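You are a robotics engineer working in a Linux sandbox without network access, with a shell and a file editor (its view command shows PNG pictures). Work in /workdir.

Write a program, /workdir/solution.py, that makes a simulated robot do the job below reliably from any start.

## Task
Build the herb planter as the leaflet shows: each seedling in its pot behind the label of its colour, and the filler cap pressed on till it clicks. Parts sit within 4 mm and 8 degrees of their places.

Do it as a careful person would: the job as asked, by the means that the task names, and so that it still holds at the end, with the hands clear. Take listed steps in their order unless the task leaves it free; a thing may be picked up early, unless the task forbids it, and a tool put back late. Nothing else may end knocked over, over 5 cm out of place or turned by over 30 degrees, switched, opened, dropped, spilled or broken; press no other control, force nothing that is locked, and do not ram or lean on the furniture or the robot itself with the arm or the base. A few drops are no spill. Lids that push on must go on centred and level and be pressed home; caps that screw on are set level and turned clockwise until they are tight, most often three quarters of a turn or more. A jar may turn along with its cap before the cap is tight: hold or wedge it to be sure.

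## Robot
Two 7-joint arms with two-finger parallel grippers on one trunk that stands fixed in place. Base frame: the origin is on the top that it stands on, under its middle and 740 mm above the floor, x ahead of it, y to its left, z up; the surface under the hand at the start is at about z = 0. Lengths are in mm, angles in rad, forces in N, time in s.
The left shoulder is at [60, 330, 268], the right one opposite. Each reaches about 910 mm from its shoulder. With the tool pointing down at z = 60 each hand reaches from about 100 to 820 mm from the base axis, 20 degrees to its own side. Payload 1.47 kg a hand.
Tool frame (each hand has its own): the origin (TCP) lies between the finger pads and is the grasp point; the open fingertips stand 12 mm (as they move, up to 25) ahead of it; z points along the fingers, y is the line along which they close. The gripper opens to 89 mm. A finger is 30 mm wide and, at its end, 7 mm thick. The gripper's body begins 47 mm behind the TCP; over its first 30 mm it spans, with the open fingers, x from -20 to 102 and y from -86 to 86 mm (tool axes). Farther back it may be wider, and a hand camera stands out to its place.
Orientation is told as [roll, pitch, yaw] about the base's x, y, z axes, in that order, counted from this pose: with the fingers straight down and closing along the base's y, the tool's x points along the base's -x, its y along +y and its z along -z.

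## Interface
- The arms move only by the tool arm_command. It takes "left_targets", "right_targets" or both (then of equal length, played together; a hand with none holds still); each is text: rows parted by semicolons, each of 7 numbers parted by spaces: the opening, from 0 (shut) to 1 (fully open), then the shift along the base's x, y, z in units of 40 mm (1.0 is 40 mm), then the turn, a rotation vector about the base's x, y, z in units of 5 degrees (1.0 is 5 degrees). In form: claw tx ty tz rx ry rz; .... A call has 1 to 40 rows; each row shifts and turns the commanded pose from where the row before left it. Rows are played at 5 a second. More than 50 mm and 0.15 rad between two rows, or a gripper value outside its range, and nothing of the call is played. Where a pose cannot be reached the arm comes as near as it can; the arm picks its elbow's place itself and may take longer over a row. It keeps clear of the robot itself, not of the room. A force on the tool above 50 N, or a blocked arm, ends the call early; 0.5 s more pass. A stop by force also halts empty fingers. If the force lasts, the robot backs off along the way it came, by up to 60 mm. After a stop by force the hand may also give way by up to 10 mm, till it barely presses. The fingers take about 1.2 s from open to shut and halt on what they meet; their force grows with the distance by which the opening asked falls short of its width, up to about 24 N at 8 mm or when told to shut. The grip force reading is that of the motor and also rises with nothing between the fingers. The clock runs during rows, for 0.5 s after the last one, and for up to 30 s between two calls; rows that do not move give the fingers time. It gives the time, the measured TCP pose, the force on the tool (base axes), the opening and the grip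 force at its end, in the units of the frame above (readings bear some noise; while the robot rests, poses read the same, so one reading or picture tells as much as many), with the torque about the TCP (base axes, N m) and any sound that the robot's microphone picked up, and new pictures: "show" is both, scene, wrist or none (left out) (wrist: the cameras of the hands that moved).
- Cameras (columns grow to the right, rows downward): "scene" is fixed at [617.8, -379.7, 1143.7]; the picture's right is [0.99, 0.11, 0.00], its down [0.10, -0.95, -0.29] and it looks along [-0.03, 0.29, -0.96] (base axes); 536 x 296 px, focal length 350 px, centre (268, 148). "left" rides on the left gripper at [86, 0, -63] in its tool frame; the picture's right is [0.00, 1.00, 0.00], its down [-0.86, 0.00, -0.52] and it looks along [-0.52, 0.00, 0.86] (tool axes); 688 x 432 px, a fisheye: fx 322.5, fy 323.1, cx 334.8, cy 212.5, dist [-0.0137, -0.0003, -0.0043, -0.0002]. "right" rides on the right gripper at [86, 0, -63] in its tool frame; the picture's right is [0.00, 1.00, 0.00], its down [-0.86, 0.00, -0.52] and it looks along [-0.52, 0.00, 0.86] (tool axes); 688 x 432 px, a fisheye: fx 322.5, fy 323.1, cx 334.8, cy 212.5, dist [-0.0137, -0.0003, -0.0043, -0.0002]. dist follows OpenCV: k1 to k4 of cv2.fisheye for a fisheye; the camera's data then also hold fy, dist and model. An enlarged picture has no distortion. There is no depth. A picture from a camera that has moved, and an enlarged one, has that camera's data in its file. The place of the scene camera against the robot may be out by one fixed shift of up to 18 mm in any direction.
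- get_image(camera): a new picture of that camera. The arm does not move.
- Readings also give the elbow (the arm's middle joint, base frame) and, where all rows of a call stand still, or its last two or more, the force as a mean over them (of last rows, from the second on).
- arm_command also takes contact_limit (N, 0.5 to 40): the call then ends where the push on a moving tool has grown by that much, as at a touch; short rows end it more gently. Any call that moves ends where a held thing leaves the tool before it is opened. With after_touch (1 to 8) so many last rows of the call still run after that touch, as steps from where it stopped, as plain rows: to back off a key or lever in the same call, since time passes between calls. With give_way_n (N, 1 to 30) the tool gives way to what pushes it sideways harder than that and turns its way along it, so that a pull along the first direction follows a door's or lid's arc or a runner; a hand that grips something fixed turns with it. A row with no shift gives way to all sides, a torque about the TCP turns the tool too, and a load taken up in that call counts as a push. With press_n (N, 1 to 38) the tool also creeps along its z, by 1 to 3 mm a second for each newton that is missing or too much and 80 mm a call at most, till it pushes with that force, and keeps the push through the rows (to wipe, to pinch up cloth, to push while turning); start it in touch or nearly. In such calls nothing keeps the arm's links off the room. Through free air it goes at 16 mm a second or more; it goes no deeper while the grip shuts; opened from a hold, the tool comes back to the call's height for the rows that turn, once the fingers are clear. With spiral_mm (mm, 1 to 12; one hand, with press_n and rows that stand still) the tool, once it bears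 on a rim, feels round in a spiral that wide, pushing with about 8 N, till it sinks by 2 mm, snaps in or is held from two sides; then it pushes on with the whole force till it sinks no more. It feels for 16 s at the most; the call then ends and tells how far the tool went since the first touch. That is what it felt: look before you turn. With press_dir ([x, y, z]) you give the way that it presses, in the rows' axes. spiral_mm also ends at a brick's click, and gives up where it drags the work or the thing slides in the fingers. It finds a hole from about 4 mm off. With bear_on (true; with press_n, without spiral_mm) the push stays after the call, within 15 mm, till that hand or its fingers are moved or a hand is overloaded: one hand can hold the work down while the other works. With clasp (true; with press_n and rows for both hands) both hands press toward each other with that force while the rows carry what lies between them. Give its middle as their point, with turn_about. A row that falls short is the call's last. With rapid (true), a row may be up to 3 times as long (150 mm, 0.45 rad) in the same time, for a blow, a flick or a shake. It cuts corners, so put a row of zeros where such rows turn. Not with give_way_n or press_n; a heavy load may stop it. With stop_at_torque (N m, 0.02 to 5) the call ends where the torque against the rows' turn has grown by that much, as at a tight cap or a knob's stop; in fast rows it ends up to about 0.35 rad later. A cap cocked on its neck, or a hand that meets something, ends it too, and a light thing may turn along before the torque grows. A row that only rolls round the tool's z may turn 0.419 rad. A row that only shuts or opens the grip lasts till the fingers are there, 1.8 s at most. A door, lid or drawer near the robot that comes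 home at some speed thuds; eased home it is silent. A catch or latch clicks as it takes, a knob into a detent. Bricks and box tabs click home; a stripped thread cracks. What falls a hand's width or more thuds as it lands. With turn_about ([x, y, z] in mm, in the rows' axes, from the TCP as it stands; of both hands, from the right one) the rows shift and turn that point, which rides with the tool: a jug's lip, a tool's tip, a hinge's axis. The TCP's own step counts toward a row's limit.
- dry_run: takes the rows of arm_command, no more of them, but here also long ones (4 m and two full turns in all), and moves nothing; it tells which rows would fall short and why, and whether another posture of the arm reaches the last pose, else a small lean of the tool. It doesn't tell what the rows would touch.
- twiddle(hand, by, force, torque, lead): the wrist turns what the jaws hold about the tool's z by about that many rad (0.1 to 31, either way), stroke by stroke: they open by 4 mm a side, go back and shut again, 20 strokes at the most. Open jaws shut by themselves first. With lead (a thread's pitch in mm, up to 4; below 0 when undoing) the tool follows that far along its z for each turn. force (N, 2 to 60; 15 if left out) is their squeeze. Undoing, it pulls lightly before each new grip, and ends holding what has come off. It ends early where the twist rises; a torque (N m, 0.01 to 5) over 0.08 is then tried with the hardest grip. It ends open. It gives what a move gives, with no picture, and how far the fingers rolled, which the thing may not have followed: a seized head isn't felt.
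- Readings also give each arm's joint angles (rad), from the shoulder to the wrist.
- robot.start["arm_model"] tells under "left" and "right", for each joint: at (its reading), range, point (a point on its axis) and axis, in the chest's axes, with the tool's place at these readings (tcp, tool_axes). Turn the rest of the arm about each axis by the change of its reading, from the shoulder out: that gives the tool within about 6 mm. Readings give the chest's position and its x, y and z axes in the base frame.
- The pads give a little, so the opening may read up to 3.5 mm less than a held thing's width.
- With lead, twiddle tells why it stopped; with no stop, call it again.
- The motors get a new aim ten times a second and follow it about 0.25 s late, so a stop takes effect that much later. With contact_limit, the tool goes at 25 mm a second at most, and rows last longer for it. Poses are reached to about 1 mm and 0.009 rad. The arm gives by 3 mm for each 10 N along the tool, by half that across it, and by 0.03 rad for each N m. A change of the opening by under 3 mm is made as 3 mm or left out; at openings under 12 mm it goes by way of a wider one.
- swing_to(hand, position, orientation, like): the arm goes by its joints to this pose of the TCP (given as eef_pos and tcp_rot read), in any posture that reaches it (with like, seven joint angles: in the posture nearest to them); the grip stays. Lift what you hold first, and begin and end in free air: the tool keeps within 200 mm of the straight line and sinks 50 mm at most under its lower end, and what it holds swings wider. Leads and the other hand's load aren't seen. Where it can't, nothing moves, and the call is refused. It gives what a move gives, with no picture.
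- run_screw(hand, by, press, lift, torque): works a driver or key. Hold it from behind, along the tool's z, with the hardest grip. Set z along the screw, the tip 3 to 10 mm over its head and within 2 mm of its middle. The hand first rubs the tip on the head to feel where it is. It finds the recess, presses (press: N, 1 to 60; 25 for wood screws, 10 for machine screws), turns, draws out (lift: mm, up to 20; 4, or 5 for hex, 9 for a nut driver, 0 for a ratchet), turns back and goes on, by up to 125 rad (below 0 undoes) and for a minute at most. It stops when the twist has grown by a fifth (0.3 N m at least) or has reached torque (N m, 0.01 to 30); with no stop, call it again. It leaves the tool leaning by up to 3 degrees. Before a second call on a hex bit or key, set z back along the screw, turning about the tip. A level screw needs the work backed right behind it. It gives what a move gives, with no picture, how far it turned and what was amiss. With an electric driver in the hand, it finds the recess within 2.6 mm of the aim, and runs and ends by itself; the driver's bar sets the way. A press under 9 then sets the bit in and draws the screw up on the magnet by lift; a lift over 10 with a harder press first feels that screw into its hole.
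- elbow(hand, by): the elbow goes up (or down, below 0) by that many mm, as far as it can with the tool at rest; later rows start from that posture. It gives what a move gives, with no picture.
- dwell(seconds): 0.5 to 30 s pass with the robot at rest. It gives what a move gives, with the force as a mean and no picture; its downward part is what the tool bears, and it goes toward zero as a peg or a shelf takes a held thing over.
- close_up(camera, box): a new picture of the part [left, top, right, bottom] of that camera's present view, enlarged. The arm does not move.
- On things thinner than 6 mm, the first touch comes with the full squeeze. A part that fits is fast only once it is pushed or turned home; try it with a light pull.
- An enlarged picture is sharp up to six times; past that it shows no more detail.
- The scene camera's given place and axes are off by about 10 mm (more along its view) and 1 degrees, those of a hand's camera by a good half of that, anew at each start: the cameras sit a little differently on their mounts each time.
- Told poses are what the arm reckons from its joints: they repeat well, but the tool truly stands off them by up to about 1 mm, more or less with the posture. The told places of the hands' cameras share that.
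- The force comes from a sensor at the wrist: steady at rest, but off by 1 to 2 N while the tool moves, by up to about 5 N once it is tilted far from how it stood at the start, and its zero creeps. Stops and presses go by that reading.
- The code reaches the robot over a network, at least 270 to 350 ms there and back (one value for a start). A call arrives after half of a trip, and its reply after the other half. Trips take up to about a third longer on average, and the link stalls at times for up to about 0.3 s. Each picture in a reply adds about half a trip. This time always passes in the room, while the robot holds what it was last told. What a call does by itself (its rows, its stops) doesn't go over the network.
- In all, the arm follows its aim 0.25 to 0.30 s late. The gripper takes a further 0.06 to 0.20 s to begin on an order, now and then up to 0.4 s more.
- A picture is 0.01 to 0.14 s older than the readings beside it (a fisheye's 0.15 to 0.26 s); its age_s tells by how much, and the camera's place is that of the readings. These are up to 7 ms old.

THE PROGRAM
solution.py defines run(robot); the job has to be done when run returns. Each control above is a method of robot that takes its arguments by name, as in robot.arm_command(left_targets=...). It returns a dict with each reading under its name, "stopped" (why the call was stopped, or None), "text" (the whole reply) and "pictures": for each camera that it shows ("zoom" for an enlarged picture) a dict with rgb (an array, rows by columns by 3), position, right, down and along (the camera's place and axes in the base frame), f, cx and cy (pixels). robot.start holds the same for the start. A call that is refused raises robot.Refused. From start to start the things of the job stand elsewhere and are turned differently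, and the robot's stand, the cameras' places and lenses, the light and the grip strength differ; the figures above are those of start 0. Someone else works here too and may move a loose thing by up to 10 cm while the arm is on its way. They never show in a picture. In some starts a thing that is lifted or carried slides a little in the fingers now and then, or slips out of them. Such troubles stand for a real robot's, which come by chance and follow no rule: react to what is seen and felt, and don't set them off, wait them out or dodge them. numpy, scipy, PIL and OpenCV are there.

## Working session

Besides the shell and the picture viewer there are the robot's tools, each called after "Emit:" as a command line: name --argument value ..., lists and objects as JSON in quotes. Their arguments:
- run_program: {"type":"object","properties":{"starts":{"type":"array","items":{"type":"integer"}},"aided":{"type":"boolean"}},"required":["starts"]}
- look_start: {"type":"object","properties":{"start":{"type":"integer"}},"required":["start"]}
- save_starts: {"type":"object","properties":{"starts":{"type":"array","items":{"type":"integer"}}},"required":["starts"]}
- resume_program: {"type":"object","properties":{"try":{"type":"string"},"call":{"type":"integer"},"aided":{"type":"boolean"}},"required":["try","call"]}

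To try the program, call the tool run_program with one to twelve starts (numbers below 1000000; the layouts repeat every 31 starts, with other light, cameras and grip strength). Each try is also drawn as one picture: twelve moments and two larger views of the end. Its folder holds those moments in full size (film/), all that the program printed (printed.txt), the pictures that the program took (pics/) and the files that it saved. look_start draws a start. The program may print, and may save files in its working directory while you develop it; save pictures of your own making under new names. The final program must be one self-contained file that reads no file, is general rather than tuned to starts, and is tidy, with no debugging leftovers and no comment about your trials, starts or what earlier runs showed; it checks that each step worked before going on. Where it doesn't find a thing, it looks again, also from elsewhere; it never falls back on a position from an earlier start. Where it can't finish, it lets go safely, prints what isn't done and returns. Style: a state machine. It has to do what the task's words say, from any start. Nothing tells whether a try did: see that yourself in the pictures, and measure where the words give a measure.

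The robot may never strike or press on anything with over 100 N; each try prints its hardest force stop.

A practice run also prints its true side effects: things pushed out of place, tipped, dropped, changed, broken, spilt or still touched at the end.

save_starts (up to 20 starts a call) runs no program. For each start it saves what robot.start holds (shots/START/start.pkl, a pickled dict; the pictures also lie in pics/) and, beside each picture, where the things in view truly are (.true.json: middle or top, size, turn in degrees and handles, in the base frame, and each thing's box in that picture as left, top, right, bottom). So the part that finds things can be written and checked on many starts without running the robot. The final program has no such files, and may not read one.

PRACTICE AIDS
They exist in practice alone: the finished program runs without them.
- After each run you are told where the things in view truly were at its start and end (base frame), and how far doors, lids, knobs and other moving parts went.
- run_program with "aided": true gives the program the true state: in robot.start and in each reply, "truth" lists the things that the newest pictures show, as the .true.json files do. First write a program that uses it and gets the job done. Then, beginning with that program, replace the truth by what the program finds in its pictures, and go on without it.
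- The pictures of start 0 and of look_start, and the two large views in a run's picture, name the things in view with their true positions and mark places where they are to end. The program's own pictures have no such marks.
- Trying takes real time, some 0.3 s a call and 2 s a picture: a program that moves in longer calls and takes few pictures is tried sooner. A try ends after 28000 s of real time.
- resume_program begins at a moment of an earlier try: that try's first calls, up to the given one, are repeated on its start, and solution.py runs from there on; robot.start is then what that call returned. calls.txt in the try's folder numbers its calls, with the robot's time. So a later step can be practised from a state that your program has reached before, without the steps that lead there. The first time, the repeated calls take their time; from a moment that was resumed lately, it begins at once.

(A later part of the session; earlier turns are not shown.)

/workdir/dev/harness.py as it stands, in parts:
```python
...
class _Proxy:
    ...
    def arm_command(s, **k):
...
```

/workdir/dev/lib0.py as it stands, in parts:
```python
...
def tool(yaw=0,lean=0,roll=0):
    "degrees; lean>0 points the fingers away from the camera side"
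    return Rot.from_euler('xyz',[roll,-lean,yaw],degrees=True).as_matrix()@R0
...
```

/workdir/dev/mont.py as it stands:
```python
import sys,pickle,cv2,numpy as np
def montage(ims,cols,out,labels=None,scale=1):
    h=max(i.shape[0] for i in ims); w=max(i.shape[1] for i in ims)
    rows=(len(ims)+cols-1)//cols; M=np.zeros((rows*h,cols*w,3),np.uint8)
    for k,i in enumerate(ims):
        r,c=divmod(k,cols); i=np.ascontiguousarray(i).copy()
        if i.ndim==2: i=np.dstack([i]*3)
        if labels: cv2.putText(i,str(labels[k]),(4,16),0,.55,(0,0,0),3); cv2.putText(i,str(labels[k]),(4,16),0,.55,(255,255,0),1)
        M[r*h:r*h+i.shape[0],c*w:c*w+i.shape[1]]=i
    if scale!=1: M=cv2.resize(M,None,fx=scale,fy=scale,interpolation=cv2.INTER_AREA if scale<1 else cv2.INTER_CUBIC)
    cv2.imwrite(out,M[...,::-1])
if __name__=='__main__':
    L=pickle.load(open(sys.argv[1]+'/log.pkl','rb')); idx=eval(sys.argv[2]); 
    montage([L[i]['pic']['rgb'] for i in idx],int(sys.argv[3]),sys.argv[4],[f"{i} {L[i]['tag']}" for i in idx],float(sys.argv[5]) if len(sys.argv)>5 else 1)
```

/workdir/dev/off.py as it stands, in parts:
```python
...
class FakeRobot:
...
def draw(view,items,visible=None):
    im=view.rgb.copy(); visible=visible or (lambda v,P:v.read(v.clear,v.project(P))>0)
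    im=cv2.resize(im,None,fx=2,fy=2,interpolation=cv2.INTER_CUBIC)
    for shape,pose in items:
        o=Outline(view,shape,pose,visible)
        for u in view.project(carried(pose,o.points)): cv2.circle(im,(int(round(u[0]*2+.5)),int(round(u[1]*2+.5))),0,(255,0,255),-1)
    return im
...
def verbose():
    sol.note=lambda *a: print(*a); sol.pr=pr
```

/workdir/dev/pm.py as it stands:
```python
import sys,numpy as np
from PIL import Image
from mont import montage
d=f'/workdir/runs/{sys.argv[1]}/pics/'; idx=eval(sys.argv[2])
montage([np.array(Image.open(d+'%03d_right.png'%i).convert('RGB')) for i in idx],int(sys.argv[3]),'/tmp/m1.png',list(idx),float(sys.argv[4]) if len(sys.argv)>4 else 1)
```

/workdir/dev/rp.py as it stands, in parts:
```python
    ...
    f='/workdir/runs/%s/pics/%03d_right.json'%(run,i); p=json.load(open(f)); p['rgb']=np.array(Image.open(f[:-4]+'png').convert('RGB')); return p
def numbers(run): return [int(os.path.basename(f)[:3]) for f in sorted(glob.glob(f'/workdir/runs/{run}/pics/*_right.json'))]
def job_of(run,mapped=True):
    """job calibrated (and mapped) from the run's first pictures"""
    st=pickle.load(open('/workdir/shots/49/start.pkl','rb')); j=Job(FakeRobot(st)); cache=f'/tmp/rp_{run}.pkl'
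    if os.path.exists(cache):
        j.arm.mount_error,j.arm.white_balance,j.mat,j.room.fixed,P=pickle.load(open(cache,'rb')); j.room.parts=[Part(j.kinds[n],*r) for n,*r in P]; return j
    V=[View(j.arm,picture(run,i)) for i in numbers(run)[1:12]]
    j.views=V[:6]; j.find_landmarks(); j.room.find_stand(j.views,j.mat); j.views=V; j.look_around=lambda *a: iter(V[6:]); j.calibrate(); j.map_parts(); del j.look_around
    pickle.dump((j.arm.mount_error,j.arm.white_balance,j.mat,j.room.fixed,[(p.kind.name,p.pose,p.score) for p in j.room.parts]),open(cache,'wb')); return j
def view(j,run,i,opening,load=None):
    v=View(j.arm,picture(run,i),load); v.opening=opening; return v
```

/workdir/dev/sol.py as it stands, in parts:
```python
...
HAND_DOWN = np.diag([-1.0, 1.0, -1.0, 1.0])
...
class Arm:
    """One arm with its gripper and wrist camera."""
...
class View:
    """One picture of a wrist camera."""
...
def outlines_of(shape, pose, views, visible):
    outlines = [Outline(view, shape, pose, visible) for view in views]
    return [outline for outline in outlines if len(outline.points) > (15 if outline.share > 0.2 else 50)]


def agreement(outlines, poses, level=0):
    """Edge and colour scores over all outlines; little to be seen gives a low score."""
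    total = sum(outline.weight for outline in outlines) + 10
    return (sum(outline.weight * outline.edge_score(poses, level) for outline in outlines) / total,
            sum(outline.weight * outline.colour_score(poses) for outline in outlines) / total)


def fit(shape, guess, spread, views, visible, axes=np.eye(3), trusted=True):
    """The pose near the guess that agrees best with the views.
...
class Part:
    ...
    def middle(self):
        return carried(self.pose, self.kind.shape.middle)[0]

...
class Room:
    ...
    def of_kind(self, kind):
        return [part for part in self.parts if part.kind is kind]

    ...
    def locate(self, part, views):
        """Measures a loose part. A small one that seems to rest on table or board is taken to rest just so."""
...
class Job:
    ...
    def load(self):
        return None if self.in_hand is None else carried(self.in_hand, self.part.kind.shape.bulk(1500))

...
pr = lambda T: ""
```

View /tmp/m1.png

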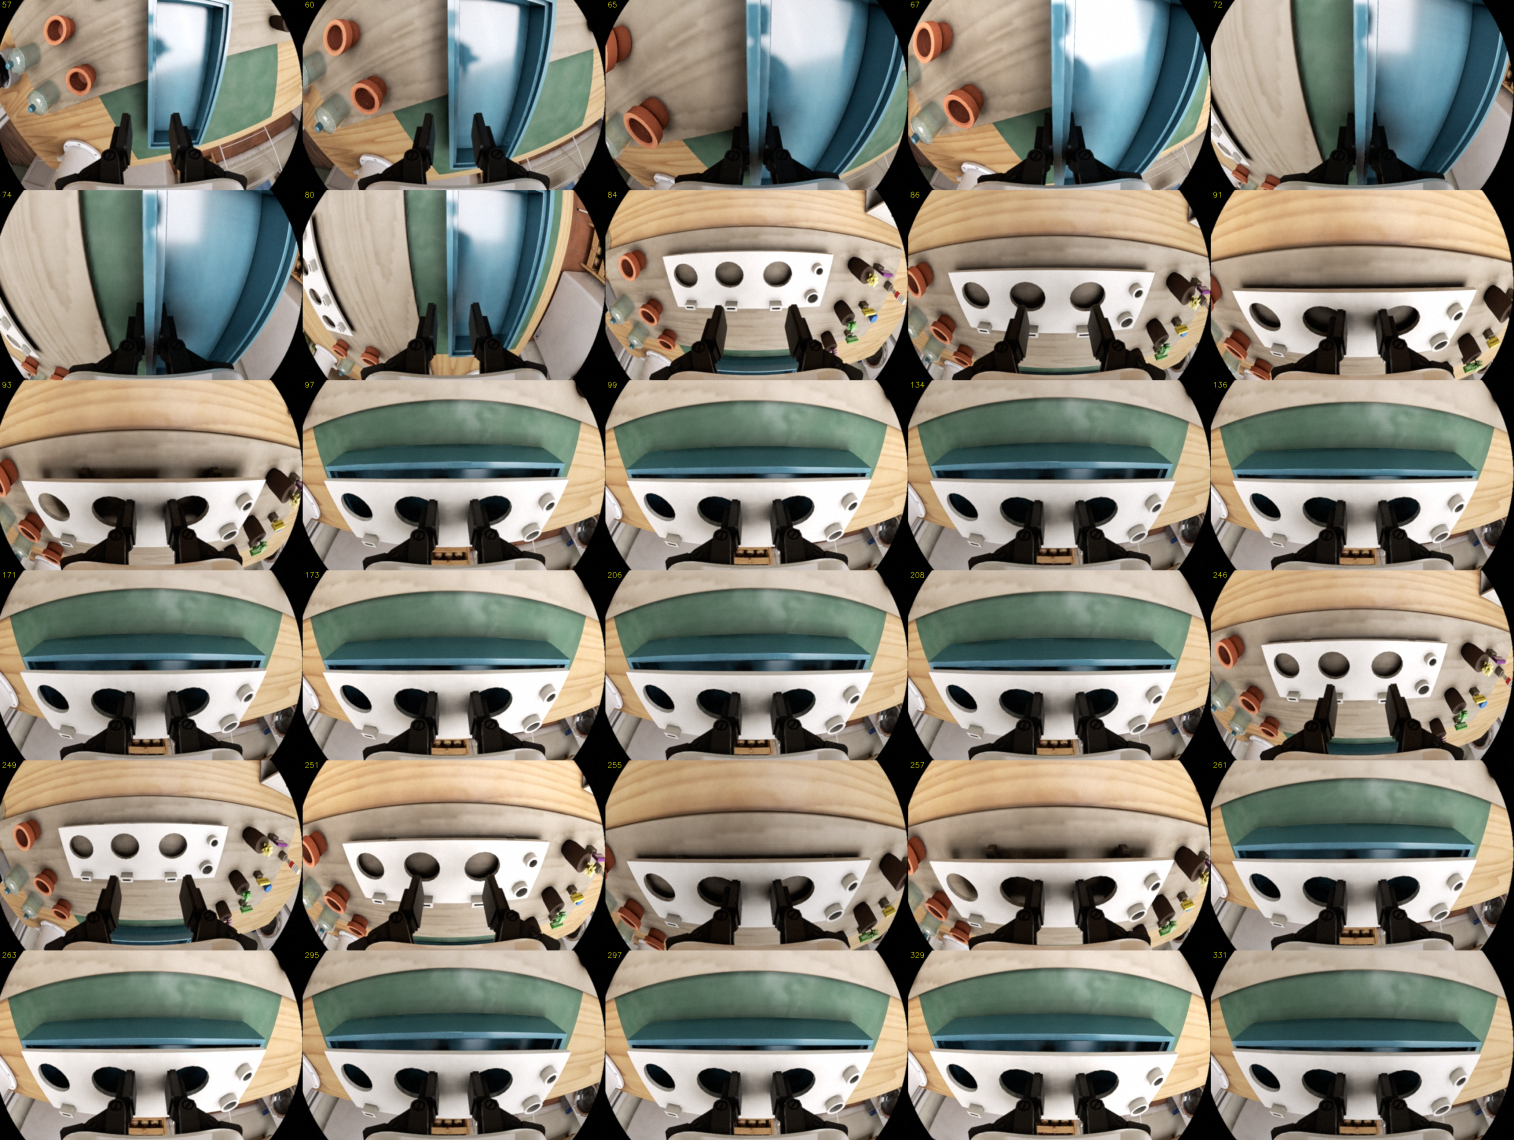

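```bash
cd /workdir; python3 - <<'EOF'
import json,glob
for d in sorted(glob.glob('runs/05[12]_start*')+glob.glob('runs/043_start*')):
    j=json.load(open(d+'/pics/000_right.json'))
    print(d[5:],{k:(round(v,1) if isinstance(v,float) else v) for k,v in j.items() if k in('f','fy','cx','cy','along','dist')})
EOF
ls shots | tr '\n' ' '
```

```text
043_start67 {'along': [0.518, -0.0, -0.8553], 'f': 322.5, 'cx': 334.8, 'cy': 212.5, 'fy': 323.1, 'dist': [-0.0137, -0.0003, -0.0043, -0.0002]}
043_start68 {'along': [0.5164, 0.0021, -0.8564], 'f': 322.5, 'cx': 334.8, 'cy': 212.5, 'fy': 323.1, 'dist': [-0.0137, -0.0003, -0.0043, -0.0002]}
043_start69 {'along': [0.5179, -0.0007, -0.8554], 'f': 322.5, 'cx': 334.8, 'cy': 212.5, 'fy': 323.1, 'dist': [-0.0137, -0.0003, -0.0043, -0.0002]}
043_start70 {'along': [0.5185, 0.0005, -0.8551], 'f': 322.5, 'cx': 334.8, 'cy': 212.5, 'fy': 323.1, 'dist': [-0.0137, -0.0003, -0.0043, -0.0002]}
043_start71 {'along': [0.5202, -0.0024, -0.8541], 'f': 322.5, 'cx': 334.8, 'cy': 212.5, 'fy': 323.1, 'dist': [-0.0137, -0.0003, -0.0043, -0.0002]}
043_start72 {'along': [0.5174, -0.0004, -0.8558], 'f': 322.5, 'cx': 334.8, 'cy': 212.5, 'fy': 323.1, 'dist': [-0.0137, -0.0003, -0.0043, -0.0002]}
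043_start73 {'along': [0.5154, 0.0022, -0.8569], 'f': 322.5, 'cx': 334.8, 'cy': 212.5, 'fy': 323.1, 'dist': [-0.0137, -0.0003, -0.0043, -0.0002]}
043_start74 {'along': [0.5184, 0.0012, -0.8551], 'f': 322.5, 'cx': 334.8, 'cy': 212.5, 'fy': 323.1, 'dist': [-0.0137, -0.0003, -0.0043, -0.0002]}
043_start75 {'along': [0.519, -0.0004, -0.8548], 'f': 322.5, 'cx': 334.8, 'cy': 212.5, 'fy': 323.1, 'dist': [-0.0137, -0.0003, -0.0043, -0.0002]}
051_start88 {'along': [0.5148, -0.0015, -0.8573], 'f': 322.5, 'cx': 334.8, 'cy': 212.5, 'fy': 323.1, 'dist': [-0.0137, -0.0003, -0.0043, -0.0002]}
051_start89 {'along': [0.5167, 0.0002, -0.8562], 'f': 322.5, 'cx': 334.8, 'cy': 212.5, 'fy': 323.1, 'dist': [-0.0137, -0.0003, -0.0043, -0.0002]}
051_start90 {'along': [0.5177, 0.0025, -0.8556], 'f': 322.5, 'cx': 334.8, 'cy': 212.5, 'fy': 323.1, 'dist': [-0.0137, -0.0003, -0.0043, -0.0002]}
051_start91 {'along': [0.5167, 0.0001, -0.8561], 'f': 322.5, 'cx': 334.8, 'cy': 212.5, 'fy': 323.1, 'dist': [-0.0137, -0.0003, -0.0043, -0.0002]}
051_start92 {'along': [0.5166, 0.0004, -0.8563], 'f': 322.5, 'cx': 334.8, 'cy': 212.5, 'fy': 323.1, 'dist': [-0.0137, -0.0003, -0.0043, -0.0002]}
051_start93 {'along': [0.5166, -0.001, -0.8562], 'f': 322.5, 'cx': 334.8, 'cy': 212.5, 'fy': 323.1, 'dist': [-0.0137, -0.0003, -0.0043, -0.0002]}
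052_start94 {'along': [0.5174, -0.0002, -0.8557], 'f': 322.5, 'cx': 334.8, 'cy': 212.5, 'fy': 323.1, 'dist': [-0.0137, -0.0003, -0.0043, -0.0002]}
052_start95 {'along': [0.5175, 0.0013, -0.8557], 'f': 322.5, 'cx': 334.8, 'cy': 212.5, 'fy': 323.1, 'dist': [-0.0137, -0.0003, -0.0043, -0.0002]}
052_start96 {'along': [0.5184, 0.0002, -0.8552], 'f': 322.5, 'cx': 334.8, 'cy': 212.5, 'fy': 323.1, 'dist': [-0.0137, -0.0003, -0.0043, -0.0002]}
052_start97 {'along': [0.5179, 0.0019, -0.8555], 'f': 322.5, 'cx': 334.8, 'cy': 212.5, 'fy': 323.1, 'dist': [-0.0137, -0.0003, -0.0043, -0.0002]}
052_start98 {'along': [0.5152, 0.0008, -0.8571], 'f': 322.5, 'cx': 334.8, 'cy': 212.5, 'fy': 323.1, 'dist': [-0.0137, -0.0003, -0.0043, -0.0002]}
052_start99 {'along': [0.5166, 0.0001, -0.8562], 'f': 322.5, 'cx': 334.8, 'cy': 212.5, 'fy': 323.1, 'dist': [-0.0137, -0.0003, -0.0043, -0.0002]}
0 1 10 11 12 13 14 15 16 17 18 19 2 3 4 49 5 6 7 8 9 
```

Emit:
save_starts --starts '[94,96]'

```text
shots/94: start.pkl, pics/000_scene.true.json, pics/000_right.true.json, pics/000_left.true.json
shots/96: start.pkl, pics/000_scene.true.json, pics/000_right.true.json, pics/000_left.true.json
```

```bash
cd /workdir/dev; sed -i "s/return \[int(os.path.basename(f)\[:3\]) for f in sorted(glob.glob(f'\/workdir\/runs\/{run}\/pics\/\*_right.json'))\]/return sorted(int(os.path.basename(f).split('_')[0]) for f in glob.glob(f'\/workdir\/runs\/{run}\/pics\/*_right.json'))/" rp.py; grep -n "def numbers" rp.py; cat > t73.py <<'EOF'
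from rp import *
run=sys.argv[1]
os.system(f'rm -f /tmp/rp_{run}.pkl')
L=[]; sol.note=lambda *a:L.append(a); sol.pr=pr
j=job_of(run)
for a in L:
    if a[0].startswith('calib') or a[0]=='deck': print(*a)
for p in j.room.parts: print(p.kind.name,p.middle.round(1))
EOF
python3 t73.py 052_start94; grep -h "calibrated" ../runs/03[0-9]_start*/trace.txt ../runs/02[0-9]_start*/trace.txt 2>/dev/null | sed 's/.*calibrated//; s/\[.*//' | sort -u | head -50
```

```text
7:def numbers(run): return sorted(int(os.path.basename(f).split('_')[0]) for f in glob.glob(f'/workdir/runs/{run}/pics/*_right.json'))
deck (431.8 42.1 3.2) r(0.8 0.1 0.1) 0.72
calibration views [0.58 0.56 0.64 0.72 0.72 0.67 0.71 0.65 0.62 0.69 0.71] 10
calibrated (430.3 40.9 22.1) r(0.2 -0.0 0.0) 0.66 mount (-2.7 -1.0 -19.4) r(-0.3 0.1 0.3) [0.98 1.   1.02] mat (429.5 -275.0 0.0) r(0.0 0.0 0.0)
deck [430.3  40.8  32.1]
trough [ 383.3 -182.6   33.4]
pot [225.2 -24.   29.7]
pot [226.5  84.8  30. ]
pot [ 225.7 -118.9   30.4]
cloche [ 114.7 -120.2   49.6]
cloche [115.  -24.5  49.8]
cloche [ 99.7 153.8  44.6]
gauge [764.9  26.   48. ]
cap [765.5 -74.1  19.7]
green seedling [620.2 -24.   44.5]
green label [ 692.3 -119.    30.7]
purple seedling [ 620.2 -118.9   44.1]
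purple label [692.5  70.8  30.6]
yellow seedling [620.4  70.8  44.4]
yellow label [692.3 -24.6  30.6]
 (428.8 40.2 22.0) r(-0.1 -0.0 0.2) 0.65 mount (-3.8 -3.0 1.9) r(0.6 -0.7 -0.3) 
 (429.2 39.9 22.1) r(0.0 -0.0 0.1) 0.69 mount (0.9 1.2 5.7) r(-0.3 0.1 0.1) 
 (429.3 40.4 22.2) r(0.0 0.1 -0.0) 0.69 mount (2.9 1.0 -13.8) r(-0.4 -0.1 0.2) 
 (429.3 41.0 22.6) r(0.3 -0.1 0.0) 0.6 mount (3.5 -1.9 1.0) r(0.5 -0.4 0.4) 
 (429.3 41.1 22.4) r(0.4 -0.1 0.0) 0.6 mount (3.8 -1.8 1.2) r(0.5 -0.5 0.4) 
 (429.6 40.6 21.2) r(0.2 0.1 -0.0) 0.7 mount (3.0 1.0 5.1) r(0.1 -0.2 -0.2) 
 (429.8 41.9 21.9) r(0.2 0.0 0.0) 0.7 mount (-0.1 -2.4 4.8) r(-0.7 -0.3 0.1) 
 (429.9 40.6 21.6) r(0.2 0.0 -0.1) 0.7 mount (1.6 -1.2 -9.0) r(-0.5 -0.1 0.1) 
 (430.0 42.1 22.3) r(0.4 0.0 -0.0) 0.68 mount (3.1 -0.2 3.0) r(-0.5 -0.5 0.5) 
 (430.1 41.1 21.8) r(0.1 0.1 -0.1) 0.69 mount (0.8 -8.9 17.3) r(-0.1 -0.1 -0.5) 
 (430.2 40.6 22.5) r(0.3 0.1 -0.1) 0.7 mount (2.9 4.3 2.8) r(-0.8 0.1 0.1) 
 (430.2 41.6 21.6) r(0.3 -0.0 -0.0) 0.7 mount (-1.3 0.5 0.3) r(-0.5 0.1 -0.2) 
 (430.2 41.7 21.2) r(0.3 -0.0 0.0) 0.71 mount (-1.3 0.6 0.6) r(-0.5 0.1 -0.2) 
 (430.2 41.7 21.5) r(0.3 -0.0 -0.0) 0.71 mount (-1.4 0.6 0.3) r(-0.5 0.1 -0.2) 
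 (430.4 40.9 21.8) r(0.3 0.0 0.0) 0.71 mount (0.2 -2.6 9.0) r(-0.4 -0.5 -0.1) 
 (430.4 41.1 21.7) r(0.3 0.1 -0.0) 0.7 mount (-1.4 0.8 -8.6) r(0.3 -0.1 -0.5) 
 (430.5 40.3 22.0) r(0.1 -0.1 -0.1) 0.68 mount (8.0 2.2 -3.6) r(-0.0 0.3 0.0) 
 (430.5 40.4 22.1) r(0.1 -0.1 -0.0) 0.68 mount (7.9 2.2 -3.7) r(-0.1 0.3 -0.0) 
 (430.5 41.0 22.0) r(0.3 0.1 -0.1) 0.71 mount (-0.0 -0.6 -0.1) r(-0.3 0.2 0.2) 
 (430.5 41.9 21.6) r(0.4 0.0 0.0) 0.68 mount (-3.4 1.2 2.8) r(-0.4 0.3 0.1) 
 (430.6 40.5 22.3) r(0.1 -0.1 -0.0) 0.68 mount (7.9 2.3 -3.9) r(-0.0 0.3 -0.0) 
 (430.6 42.0 22.1) r(0.3 0.0 0.0) 0.68 mount (-3.5 1.1 2.2) r(-0.4 0.3 0.1) 
 (430.6 42.4 20.9) r(0.3 -0.1 0.1) 0.69 mount (1.3 -0.1 8.4) r(0.4 0.5 -0.2) 
 (430.7 42.3 21.2) r(0.3 -0.1 0.0) 0.69 mount (1.4 -0.3 8.1) r(0.3 0.5 -0.1) 
 (431.7 41.7 22.1) r(0.3 -0.2 -0.1) 0.66 mount (0.9 2.9 -4.8) r(-0.1 0.6 -0.4) 
 (431.8 41.5 22.5) r(0.2 -0.2 -0.1) 0.66 mount (1.3 2.8 -5.1) r(-0.2 0.6 -0.4) 
 (433.5 42.9 22.3) r(0.1 0.2 -0.1) 0.68 mount (1.3 3.1 -11.6) r(-0.3 -0.3 -0.5) 
 (437.7 51.0 21.8) r(0.1 -0.1 -1.0) 0.64 mount (2.9 0.4 -0.1) r(-0.0 -0.5 0.6) 
 (438.1 52.0 22.0) r(0.3 0.0 -1.2) 0.69 mount (1.6 -3.0 -6.3) r(-0.4 0.4 0.3) 
```

```bash
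cd /workdir/dev; cat > t74.py <<'EOF'
from rp import *
from mont import montage
run='052_start94'
j=job_of(run); verbose()
tr=j.room.of_kind(j.kinds['trough'])[0]; deck=j.room.of_kind(j.kinds['deck'])[0]
for i in (57,60,65,67,72,74,80,84,86,91,93,97,99,134,136,171,173,206,208,246,255,257,261,263,295,297,329,331,363,365,401,411,413,416,418,449,451,483,485,516,518,523):
    print(i,pr(view(j,run,i,27).tool@HAND_DOWN))
EOF
python3 t74.py; sed -n '86,135p' ../runs/052_start94/calls.txt | tr '\n' ';'
```

```text
57 (334.7 -168.5 156.3) r(-1.7 3.7 -109.3)
60 (336.0 -166.7 105.9) r(-1.0 3.5 -109.7)
65 (336.2 -166.2 38.1) r(-1.5 3.4 -109.6)
67 (336.5 -166.0 73.1) r(-1.5 3.0 -109.6)
72 (426.9 -224.2 38.3) r(0.0 -0.2 -179.9)
74 (428.9 -223.5 34.8) r(0.0 -0.2 -179.9)
80 (429.9 -224.5 98.2) r(0.2 -0.0 -179.9)
84 (442.8 51.8 126.8) r(-0.1 0.2 -90.1)
86 (440.9 54.8 76.9) r(-0.2 0.2 -89.7)
91 (441.0 54.6 37.2) r(0.1 0.0 -89.9)
93 (440.2 55.0 56.8) r(0.1 0.1 -89.9)
97 (444.2 -264.0 73.8) r(-0.3 1.2 -90.4)
99 (440.8 -261.6 69.2) r(0.0 -0.2 -89.9)
134 (440.5 -264.3 73.6) r(0.1 -0.6 -90.0)
136 (440.7 -260.1 68.1) r(-0.5 -0.2 -89.5)
171 (441.7 -263.5 72.1) r(-0.7 -0.5 -90.2)
173 (439.5 -261.5 67.2) r(-0.1 -0.1 -89.7)
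206 (441.5 -264.1 70.9) r(-0.1 -0.2 -90.3)
208 (440.0 -261.2 65.8) r(-0.1 -0.2 -90.3)
246 (441.1 51.9 103.0) r(0.1 -0.0 -90.1)
255 (440.9 51.3 37.2) r(0.1 -0.0 -90.0)
257 (441.1 51.4 57.3) r(-0.3 0.1 -90.0)
261 (441.3 -264.3 73.2) r(0.0 -0.1 -89.8)
263 (441.2 -261.1 68.9) r(0.0 -0.1 -89.8)
295 (440.8 -264.3 73.4) r(0.1 -0.2 -90.2)
297 (441.2 -261.4 67.2) r(-1.1 -0.3 -90.2)
329 (440.9 -264.0 71.8) r(-1.2 -0.8 -90.2)
331 (440.3 -262.3 64.2) r(-1.2 -0.8 -90.2)
363 (441.7 -265.7 69.5) r(-1.8 -1.0 -90.3)
365 (440.4 -261.2 64.2) r(-3.2 -1.1 -90.0)
401 (442.2 48.2 103.2) r(-0.1 -0.4 -90.2)
411 (441.7 48.0 36.9) r(-0.3 0.0 -90.0)
413 (441.7 47.5 56.6) r(-0.3 0.1 -90.0)
416 (441.0 -265.9 73.1) r(-0.3 -0.6 -90.2)
418 (441.4 -262.3 68.2) r(-0.3 -0.6 -90.2)
449 (440.7 -265.4 73.0) r(-0.0 -0.1 -90.1)
451 (440.7 -262.4 67.5) r(0.2 -1.0 -90.0)
483 (441.5 -265.4 71.8) r(0.3 -0.5 -90.2)
485 (440.2 -262.6 65.8) r(0.5 -1.0 -90.2)
516 (440.8 -266.0 69.5) r(0.6 -1.3 -90.6)
518 (440.1 -261.4 64.2) r(-0.4 -1.8 -90.1)
523 (441.0 -263.5 122.5) r(-0.5 -1.6 -90.1)
86 184.3 s arm_command;87 186.7 s arm_command;88 188.6 s arm_command;89 190.6 s arm_command;90 192.4 s arm_command;91 194.4 s arm_command;92 196.2 s arm_command;93 198.3 s arm_command;94 200.0 s arm_command;95 202.1 s arm_command;96 203.8 s arm_command;97 205.9 s arm_command;98 207.9 s arm_command;99 210.4 s arm_command;100 212.1 s arm_command;101 214.4 s arm_command;102 216.3 s arm_command;103 218.6 s arm_command;104 219.9 s arm_command;105 221.9 s arm_command;106 223.3 s arm_command;107 223.7 s get_image;108 225.7 s arm_command;109 226.0 s get_image;110 228.0 s arm_command;111 230.7 s arm_command;112 232.7 s arm_command;113 235.0 s arm_command;114 236.8 s arm_command;115 239.4 s arm_command;116 241.3 s arm_command;117 243.2 s arm_command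;118 244.7 s arm_command;119 246.7 s arm_command;120 248.4 s arm_command;121 250.5 s arm_command;122 252.2 s arm_command;123 254.1 s arm_command;124 255.6 s arm_command;125 257.6 s arm_command;126 259.1 s arm_command;127 261.1 s arm_command;128 263.0 s arm_command;129 265.2 s arm_command;130 267.2 s arm_command;131 269.3 s arm_command;132 271.1 s arm_command;133 273.6 s arm_command;134 275.5 s arm_command;135 277.6 s arm_command;
```

```bash
cd /workdir/dev; cat probe.py; cat > probe2.py <<'EOF'
import numpy as np
def run(robot):
    s=robot.start; p0=np.array(s['right_eef_pos']); print('start',p0,s['right_tcp_rot'],s['right_contact_force'],s['right_gripper_width'])
    def go(d,step,still=0,**k):
        n=int(np.linalg.norm(d)/step)+1
        rows=['0 %.5f %.5f %.5f 0 0 0'%tuple(np.array(d)/n/40)]*n+['0 0 0 0 0 0 0']*still
        return robot.arm_command(right_targets='; '.join(rows),**k)
    p=p0
    for a in ((0,0),(0,-1.3),(-1.3,0),(0,1.3),(1.3,0),(-1.8,-1.8),(-1.8,1.8),(0,-2.7),(-3,0)):
        if any(a):
            r=go((0,0,p0[2]-p[2]),5); p=np.array(r['right_eef_pos'])
            r=go(p0+np.r_[a,0]-p,5,1); p=np.array(r['right_eef_pos'])
        r=go((0,0,54.6-p[2]),2,contact_limit=7); print(a,'from',p,'to',r['right_eef_pos'],r['right_tcp_rot'],'F',r['right_contact_force'],'M',r['right_moment'],r['stopped'],r.get('heard'))
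        p=np.array(r['right_eef_pos'])
        robot.get_image(camera='right')
EOF
cp probe2.py ../solution.py
```

```text
def run(robot):
    r = robot.start
    print(r.get('clock'), r.get('right_eef_pos'), r.get('right_contact_force'), r.get('stopped'), r.get('heard'))
```

Emit:
resume_program --try "052_start94" --call 110

```text
start 94: the program ran to its end; ended at 275 s after 34 calls; force stops 0; side effects: hp deck is still touched; picture: runs/054_start94/film.png
truly, at the start (base frame, mm): glazed trough middle [383.0, -182.0, 34.0], turned -110.0 degrees; planter deck middle [430.0, 41.0, 32.0], turned 0.0 degrees; clay herb pot middle [226.0, 85.0, 30.0], turned -40.0 degrees; sweet basil seedling middle [620.0, -24.0, 44.0], turned 0.0 degrees; sweet basil label middle [692.0, -119.0, 31.0], turned 0.0 degrees; herb cloche middle [101.0, 153.0, 45.0], turned -169.0 degrees; clay herb pot middle [225.0, -24.0, 30.0], turned 0.0 degrees; red perilla seedling middle [620.0, -119.0, 44.0], turned 0.0 degrees; red perilla label middle [692.0, 71.0, 31.0], turned 0.0 degrees; herb cloche middle [115.0, -24.0, 50.0], turned 0.0 degrees; clay herb pot middle [225.0, -119.0, 30.0], turned 0.0 degrees; golden marjoram seedling middle [620.0, 71.0, 44.0], turned 0.0 degrees; golden marjoram label middle [692.0, -24.0, 31.0], turned 0.0 degrees; herb cloche middle [115.0, -119.0, 50.0], turned 0.0 degrees; water gauge middle [765.0, 26.0, 48.0], turned 0.0 degrees; filler cap middle [765.0, -74.0, 20.0], turned 0.0 degrees
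truly, at the end (base frame, mm): glazed trough middle [429.0, -274.0, 25.0], turned -180.0 degrees; planter deck middle [427.0, -275.0, 58.0], turned 0.0 degrees; clay herb pot middle [226.0, 85.0, 30.0], turned -40.0 degrees; sweet basil seedling middle [620.0, -24.0, 44.0], turned 0.0 degrees; sweet basil label middle [692.0, -119.0, 31.0], turned 0.0 degrees; herb cloche middle [101.0, 153.0, 45.0], turned -169.0 degrees; clay herb pot middle [225.0, -24.0, 30.0], turned 0.0 degrees; red perilla seedling middle [620.0, -119.0, 44.0], turned 0.0 degrees; red perilla label middle [692.0, 71.0, 31.0], turned 0.0 degrees; herb cloche middle [115.0, -24.0, 50.0], turned 0.0 degrees; clay herb pot middle [225.0, -119.0, 30.0], turned 0.0 degrees; golden marjoram seedling middle [620.0, 71.0, 44.0], turned 0.0 degrees; golden marjoram label middle [692.0, -24.0, 31.0], turned 0.0 degrees; herb cloche middle [115.0, -119.0, 50.0], turned 0.0 degrees; water gauge middle [765.0, 26.0, 48.0], turned 0.0 degrees; filler cap middle [765.0, -74.0, 20.0], turned 0.0 degrees
on the tool changed by as much as was asked; the commanded pose now lies on the row's line, as far along as the tool got None
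(0, -1.3) from [ 439.9 -259.5   72.8] to [440.5, -259.0, 63.6] [-0.015, -0.007, -1.566] F [-0.3, 0.4, -1.2] M [-0.03, -0.05, 0.0] stopped in row 8 (right hand): the force on the tool changed by as much as was asked; the commanded pose now lies on the row's line, as far along as the tool got None
(-1.3, 0) from [ 438.7 -258.    72.8] to [439.0, -258.2, 65.0] [-0.016, -0.005, -1.567] F [0.9, -0.1, -1.6] M [0.09, -0.03, -0.07] stopped in row 7 (right hand): the force on the tool changed by as much as was asked; the commanded pose now lies on the row's line, as far along as the tool got None
(0, 1.3) from [ 440.2 -256.6   72.5] to [440.7, -256.6, 68.1] [-0.01, -0.005, -1.566] F [-0.2, -0.1, -1.5] M [0.05, -0.06, -0.01] stopped in row 5 (right hand): the force on the tool changed by as much as was asked; the commanded pose now lies on the row's line, as far along as the tool got None
(1.3, 0) from [ 441.6 -258.5   72.8] to [441.8, -258.1, 64.0] [-0.005, -0.001, -1.565] F [-0.3, 0.0, 1.0] M [-0.01, 0.13, -0.03] stopped in row 7 (right hand): the force on the tool changed by as much as was asked; the commanded pose now lies on the row's line, as far along as the tool got None
(-1.8, -1.8) from [ 438.8 -260.1   72.5] to [439.1, -259.5, 63.3] [-0.01, -0.011, -1.567] F [0.3, -0.4, -1.0] M [0.09, 0.03, -0.01] stopped in row 8 (right hand): the force on the tool changed by as much as was asked; the commanded pose now lies on the row's line, as far along as the tool got None
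(-1.8, 1.8) from [ 438.1 -257.2   72.6] to [438.4, -256.5, 68.1] [-0.012, -0.003, -1.568] F [-0.3, 0.0, -1.5] M [0.04, -0.06, 0.0] stopped in row 5 (right hand): the force on the tool changed by as much as was asked; the commanded pose now lies on the row's line, as far along as the tool got None
(0, -2.7) from [ 439.8 -260.3   72.4] to [440.4, -260.5, 62.5] [-0.012, -0.012, -1.567] F [0.1, 0.0, -1.3] M [0.03, -0.01, 0.0] stopped in row 8 (right hand): the force on the tool changed by as much as was asked; the commanded pose now lies on the row's line, as far along as the tool got None
(-3, 0) from [ 437.3 -258.3   72.5] to [437.5, -258.3, 64.4] [-0.019, -0.005, -1.566] F [0.2, 0.2, -0.5] M [0.06, 0.12, -0.02] stopped in row 7 (right hand): the force on the tool changed by as much as was asked; the commanded pose now lies on the row's line, as far along as the tool got None
```

```bash
cp /workdir/dev/final_v9.py /workdir/solution.py
```

```text
(no output)
```

```bash
cd /workdir/dev; head -3 ../runs/054_start94/printed.txt | cut -c1-260; ls ../runs/054_start94/pics | grep png | tr '\n' ' '; grep -h -A1 "descend" ../runs/039_start6[456]/trace.txt | grep -B1 "insert" | grep -v '^--' | cut -c1-150 | head -40; grep -h "insert" ../runs/03[3-9]_start*/trace.txt | grep -v "(0, 0)" | wc -l;  grep -h "insert" ../runs/03[3-9]_start*/trace.txt | wc -l
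```

```text
start [ 440.1 -258.2   72.4] [-0.009, -0.004, -1.56] [-0.1, 0.2, -1.6] 27.6
(0, 0) from [ 440.1 -258.2   72.4] to [440.4, -257.6, 61.2] [-0.007, -0.003, -1.564] F [-0.9, 0.0, 1.2] M [0.22, -0.23, -0.09] stopped in row 8 (right hand): the force on the tool changed by as much as was asked; the commanded pose now lies on the row's line, 
(0, -1.3) from [ 439.9 -259.5   72.8] to [440.5, -259.0, 63.6] [-0.015, -0.007, -1.566] F [-0.3, 0.4, -1.2] M [-0.03, -0.05, 0.0] stopped in row 8 (right hand): the force on the tool changed by as much as was asked; the commanded pose now lies on the row's lin
141_right.png 145_right.png 150_right.png 154_right.png 159_right.png 163_right.png 167_right.png 172_right.png 176_right.png [ 61  141s p17] descend 10.5 left 5.2 F [ -0.2   0.5 -10.9] stopped in row 6 (right hand): the force on the tool changed by as muc None
[ 61  141s p17] insert (0, 0) early 0.0 short -0.8
[ 83  178s p24] descend 14.3 left 2.0 F [ 0.1  0.4 -0.7] stopped in row 8 (right hand): the force on the tool changed by as muc None
[ 83  178s p24] insert (0, 0) early 0.0 short -0.5
[104  213s p31] descend 30.7 left 0.4 F [-0.2  0.3 -0.5]  None
[104  213s p31] insert (0, 0) early 0.0 short 0.4
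[125  249s p38] descend 30.3 left -0.2 F [ 0.   0.5 -0.9]  None
[125  249s p38] insert (0, 0) early 0.0 short -0.2
[147  286s p45] descend 30.4 left -0.0 F [ 0.2  0.4 -1.3]  None
[147  286s p45] insert (0, 0) early 0.0 short -0.0
[176  342s p54] descend 39.7 left 0.1 F [-0.7  1.2  3.1]  None
[176  342s p54] insert (0, 0) early 1.3 short 1.4
[197  380s p61] descend 37.9 left -0.1 F [-0.1  0.2 -0.3]  None
[197  380s p61] insert (0, 0) early 2.2 short 2.1
[218  418s p68] descend 37.8 left 0.4 F [0.3 0.2 0. ]  None
[218  418s p68] insert (0, 0) early 2.7 short 3.2
[247  474s p77] descend 21.1 left 2.4 F [-0.2  0.4  2.9]  None
[247  474s p77] insert (0, 0) early 0.0 short -0.1
[270  514s p84] descend 21.5 left 2.9 F [ 0.2  0.3 -0.1] stopped in row 11 (right hand): the force on the tool changed by as mu None
[270  514s p84] insert (0, 0) early 0.0 short 0.4
[293  555s p91] descend 22.1 left 3.4 F [ 0.1 -0.2 -0.3] stopped in row 12 (right hand): the force on the tool changed by as mu None
[293  555s p91] insert (0, 0) early 0.0 short 0.9
[316  595s p98] descend 21.3 left 2.3 F [-1.   0.7  5. ]  None
[316  595s p98] insert (0, 0) early 0.0 short -0.2
[338  638s p105] descend 21.2 left 1.8 F [0.  1.3 2.8]  None
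[338  638s p105] insert (0, 0) early 0.0 short -0.7
[361  678s p112] descend 21.6 left 2.2 F [ 0.7  1.  -0.1] stopped in row 11 (right hand): the force on the tool changed by as mu None
[361  678s p112] insert (0, 0) early 0.0 short -0.3
[382  719s p119] descend 47.1 left 1.6 F [0.4 0.2 0.7] stopped in row 24 (right hand): the force on the tool changed by as mu None
[382  719s p119] insert (0, 0) early 0.0 short -0.9
[405  757s p126] descend 16.8 left 3.2 F [0.5 0.3 0.4] stopped in row 9 (right hand): the force on the tool changed by as muc None
[405  757s p126] insert (0, 0) early 0.0 short 0.7
[ 61  135s p17] descend 10.9 left 6.6 F [  0.2   0.  -12.4] stopped in row 6 (right hand): the force on the tool changed by as muc None
[ 61  135s p17] insert (0, 0) early 0.0 short 0.6
[ 83  169s p24] descend 13.8 left 2.5 F [-0.1  0.   1. ] stopped in row 7 (right hand): the force on the tool changed by as muc None
[ 83  169s p24] insert (0, 0) early 0.0 short 0.0
[104  205s p31] descend 31.4 left -0.3 F [ 0.5 -0.3  0.3]  None
[104  205s p31] insert (0, 0) early 0.0 short -0.3
[129  248s p39] descend 31.7 left 0.1 F [ 0.5 -0.2  0.4]  None
[129  248s p39] insert (0, 0) early 0.0 short 0.1
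125
234
```

```bash
cd /workdir/dev; python3 pm.py 054_start94 "[141,154,172,176]" 2 1.1
```

```text
(no output)
```

View /tmp/m1.png

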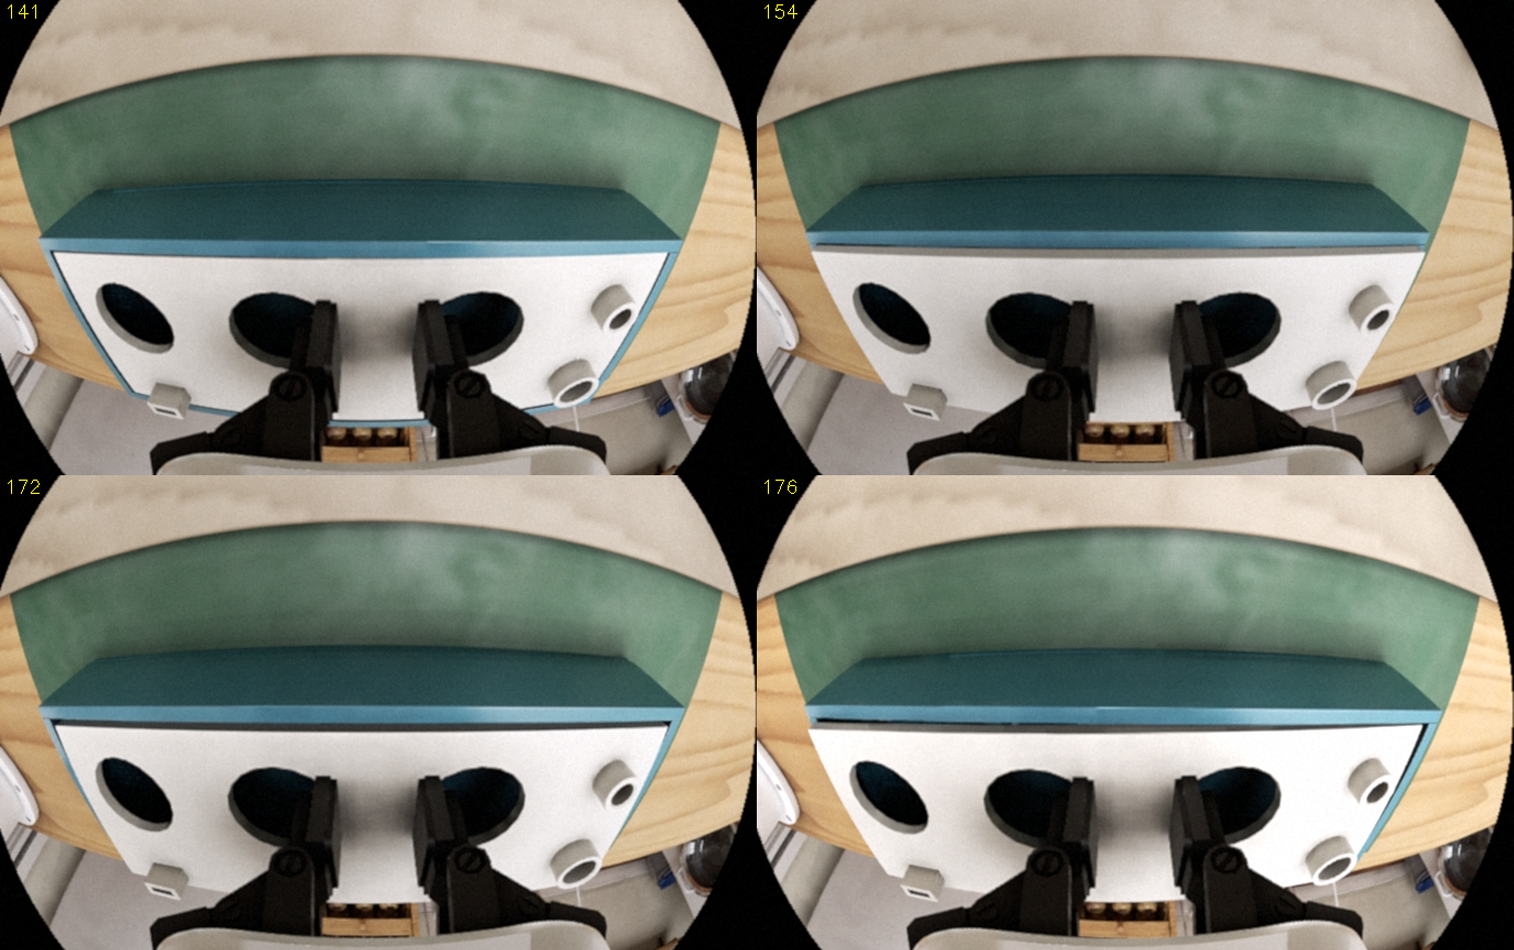

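```bash
cd /workdir/dev; cat > t75.py <<'EOF'
from rp import *
from mont import montage
run='052_start94'
j=job_of(run); sol.pr=pr
deck=j.room.of_kind(j.kinds['deck'])[0]; shape=deck.kind.shape
for i,op in((84,58),(86,58)):
    m=j.room.locate(deck,[view(j,run,i,op)]); print(i,pr(m.pose),round(m.edges,2))
v=view(j,run,91,27.6); hand=inv(v.tool)@deck.pose; ims=[]
for r,i in [(run,i) for i in(91,93,97,99,134,255,257,261,411,413,416)]+[('054_start94',141)]:
    v=view(j,r,i,27.6); e=v.tool@hand
    a=agreement(outlines_of(shape,e,[v],beside_fingers),e)
    m=fit(shape,e,(3,1,4,1,1,1),[v],beside_fingers,v.tool[:3,:3])
    print(i,'still %.2f'%a[0],'fit E%.2f'%m.edges,pr(inv(e)@m.pose),'world',pr(m.pose))
    if i in(91,97,141,93): ims.append(draw(v,[(shape,e)])[300:864,100:1300])
montage(ims,2,'/tmp/m1.png',[91,93,97,141],0.65)
EOF
python3 t75.py
```

```text
84 (430.9 40.8 21.8) r(-0.0 0.0 0.0) 0.66
86 (430.6 40.5 21.8) r(-0.1 0.1 0.0) 0.8
91 still 0.66 fit E0.81 (1.0 -0.3 -0.2) r(-0.3 -0.0 0.1) world (431.3 40.6 21.9) r(-0.0 -0.0 0.1)
93 still 0.65 fit E0.77 (1.1 -0.3 -0.2) r(-0.3 0.0 0.1) world (430.6 40.9 41.6) r(-0.0 0.1 0.1)
97 still 0.66 fit E0.80 (1.0 -0.3 -0.2) r(-0.3 0.0 0.1) world (434.4 -277.7 58.3) r(1.0 0.3 -0.4)
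99 still 0.66 fit E0.79 (1.0 -0.3 -0.2) r(-0.3 -0.0 0.1) world (431.1 -275.7 54.1) r(-0.4 0.1 0.2)
134 still 0.28 fit E0.80 (1.1 -0.5 0.9) r(-0.3 -0.8 0.2) world (430.9 -278.6 59.6) r(-0.7 -0.8 0.2)
255 still 0.66 fit E0.81 (1.1 -0.3 -0.1) r(-0.2 0.0 0.1) world (431.3 37.2 22.1) r(-0.0 0.0 -0.0)
257 still 0.62 fit E0.77 (1.1 -0.3 -0.0) r(-0.2 0.0 0.1) world (431.4 37.4 42.3) r(0.1 0.4 0.0)
261 still 0.65 fit E0.79 (1.0 -0.3 -0.1) r(-0.2 0.0 0.1) world (431.6 -278.5 58.1) r(-0.2 0.1 0.2)
411 still 0.51 fit E0.80 (1.1 0.1 0.1) r(-0.2 -0.3 -0.0) world (432.1 34.4 22.0) r(0.0 0.0 -0.1)
413 still 0.52 fit E0.78 (1.1 0.1 0.2) r(-0.2 -0.3 0.0) world (432.0 33.9 41.8) r(0.0 0.1 -0.1)
416 still 0.52 fit E0.79 (1.1 0.1 0.1) r(-0.3 -0.3 0.0) world (431.2 -279.6 58.4) r(-0.7 0.1 -0.2)
141 still 0.32 fit E0.70 (1.1 -0.4 1.0) r(-0.3 -0.5 0.1) world (431.1 -275.0 42.2) r(-0.2 0.1 0.4)
```

```bash
cd /workdir/dev; cat > t76.py <<'EOF'
from rp import *
for s in sorted(map(int,os.listdir('/workdir/shots'))):
    st=pickle.load(open(f'/workdir/shots/{s}/start.pkl','rb')); out=[]
    for h in('right','left'):
        a=Arm(FakeRobot(st),h); v=View(a,st['pictures'][h]); out.append(pr(inv(a.pose)@v.tool))
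    print(s,*out)
EOF
python3 t76.py; python3 - <<'EOF'
from rp import *
j=job_of('052_start94')
for i in (141,145,150,154,159,163,167,172,176): print(i,pr(view(j,'054_start94',i,27).tool@HAND_DOWN))
EOF
```

```text
0 (0.4 -0.4 0.2) r(-0.0 0.1 0.1) (0.0 1.2 1.3) r(-0.0 0.0 -0.0)
1 (0.7 -0.3 -0.0) r(-0.0 0.0 0.1) (-0.7 0.7 1.5) r(-0.1 -0.1 0.0)
2 (-0.3 -0.2 -0.2) r(0.1 -0.1 0.1) (1.3 -0.3 1.3) r(0.1 -0.0 0.1)
3 (0.1 0.6 0.0) r(-0.0 0.1 0.1) (0.2 -1.3 1.3) r(-0.1 0.1 -0.0)
4 (-1.2 0.5 1.6) r(-0.0 0.0 -0.0) (0.3 -1.1 1.7) r(-0.1 0.1 -0.1)
5 (0.7 0.2 -0.0) r(-0.0 0.1 0.0) (-1.1 0.2 1.3) r(0.0 0.0 0.1)
6 (0.5 0.5 -0.1) r(0.1 -0.0 -0.1) (-0.8 -0.5 1.2) r(-0.0 0.0 -0.1)
7 (-0.1 0.2 0.2) r(-0.0 0.0 0.2) (-0.0 -1.3 1.7) r(-0.0 -0.0 0.1)
8 (0.4 0.8 -0.0) r(-0.1 0.0 -0.0) (-1.3 -0.8 1.9) r(-0.1 0.0 -0.0)
9 (1.0 -0.9 -0.3) r(0.2 0.1 -0.0) (-0.2 1.0 1.6) r(0.1 -0.0 -0.0)
10 (0.7 0.3 -0.0) r(-0.1 -0.0 0.0) (-1.2 -0.3 1.3) r(-0.0 -0.0 0.0)
11 (0.7 0.6 -0.2) r(-0.0 -0.1 -0.0) (-1.4 -0.0 1.1) r(-0.1 -0.1 -0.0)
12 (-0.5 -0.4 -0.0) r(-0.1 -0.1 -0.0) (1.3 -0.3 1.1) r(-0.0 -0.0 0.0)
13 (1.1 -0.5 -0.1) r(-0.0 0.0 0.0) (-0.3 1.3 1.7) r(-0.1 0.0 0.0)
14 (0.5 0.7 -0.3) r(0.0 -0.1 -0.0) (-1.1 -0.4 1.1) r(0.1 -0.1 -0.0)
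15 (0.3 -0.4 -0.1) r(-0.0 0.1 -0.0) (0.9 1.4 1.5) r(-0.0 0.0 -0.0)
16 (0.5 -0.4 -0.0) r(-0.0 -0.1 -0.0) (-0.6 1.1 1.2) r(-0.0 -0.0 0.0)
17 (0.5 -0.7 0.0) r(0.1 0.1 0.1) (0.9 1.1 1.4) r(0.1 0.0 -0.0)
18 (0.7 0.8 0.0) r(-0.0 0.0 -0.1) (-0.7 -0.4 1.4) r(-0.0 -0.0 -0.1)
19 (0.7 -0.3 0.1) r(0.0 -0.0 -0.0) (-1.0 1.1 1.6) r(0.0 0.0 0.1)
49 (-0.4 -0.6 0.1) r(0.1 -0.0 0.0) (1.7 0.2 1.7) r(0.1 -0.0 0.0)
94 (-3.4 -0.0 4.7) r(-0.0 0.1 0.0) (1.6 -0.3 1.3) r(-0.1 0.0 0.0)
96 (0.9 -0.0 -0.1) r(0.0 0.0 -0.1) (-0.6 0.5 1.1) r(-0.0 -0.0 0.0)
141 (440.7 -260.8 56.2) r(-0.4 -0.1 -89.7)
145 (440.9 -262.2 58.8) r(-0.9 -0.4 -89.7)
150 (439.1 -261.3 60.1) r(-1.0 -0.3 -89.8)
154 (441.1 -259.8 63.4) r(-0.6 -0.3 -89.8)
159 (442.6 -260.8 59.2) r(-0.3 -0.1 -89.7)
163 (439.2 -262.7 58.3) r(-0.6 -0.7 -89.8)
167 (439.0 -259.1 63.8) r(-0.7 -0.1 -89.8)
172 (441.0 -263.7 57.3) r(-0.7 -0.6 -89.9)
176 (437.7 -261.9 59.4) r(-1.2 -0.2 -89.7)
```

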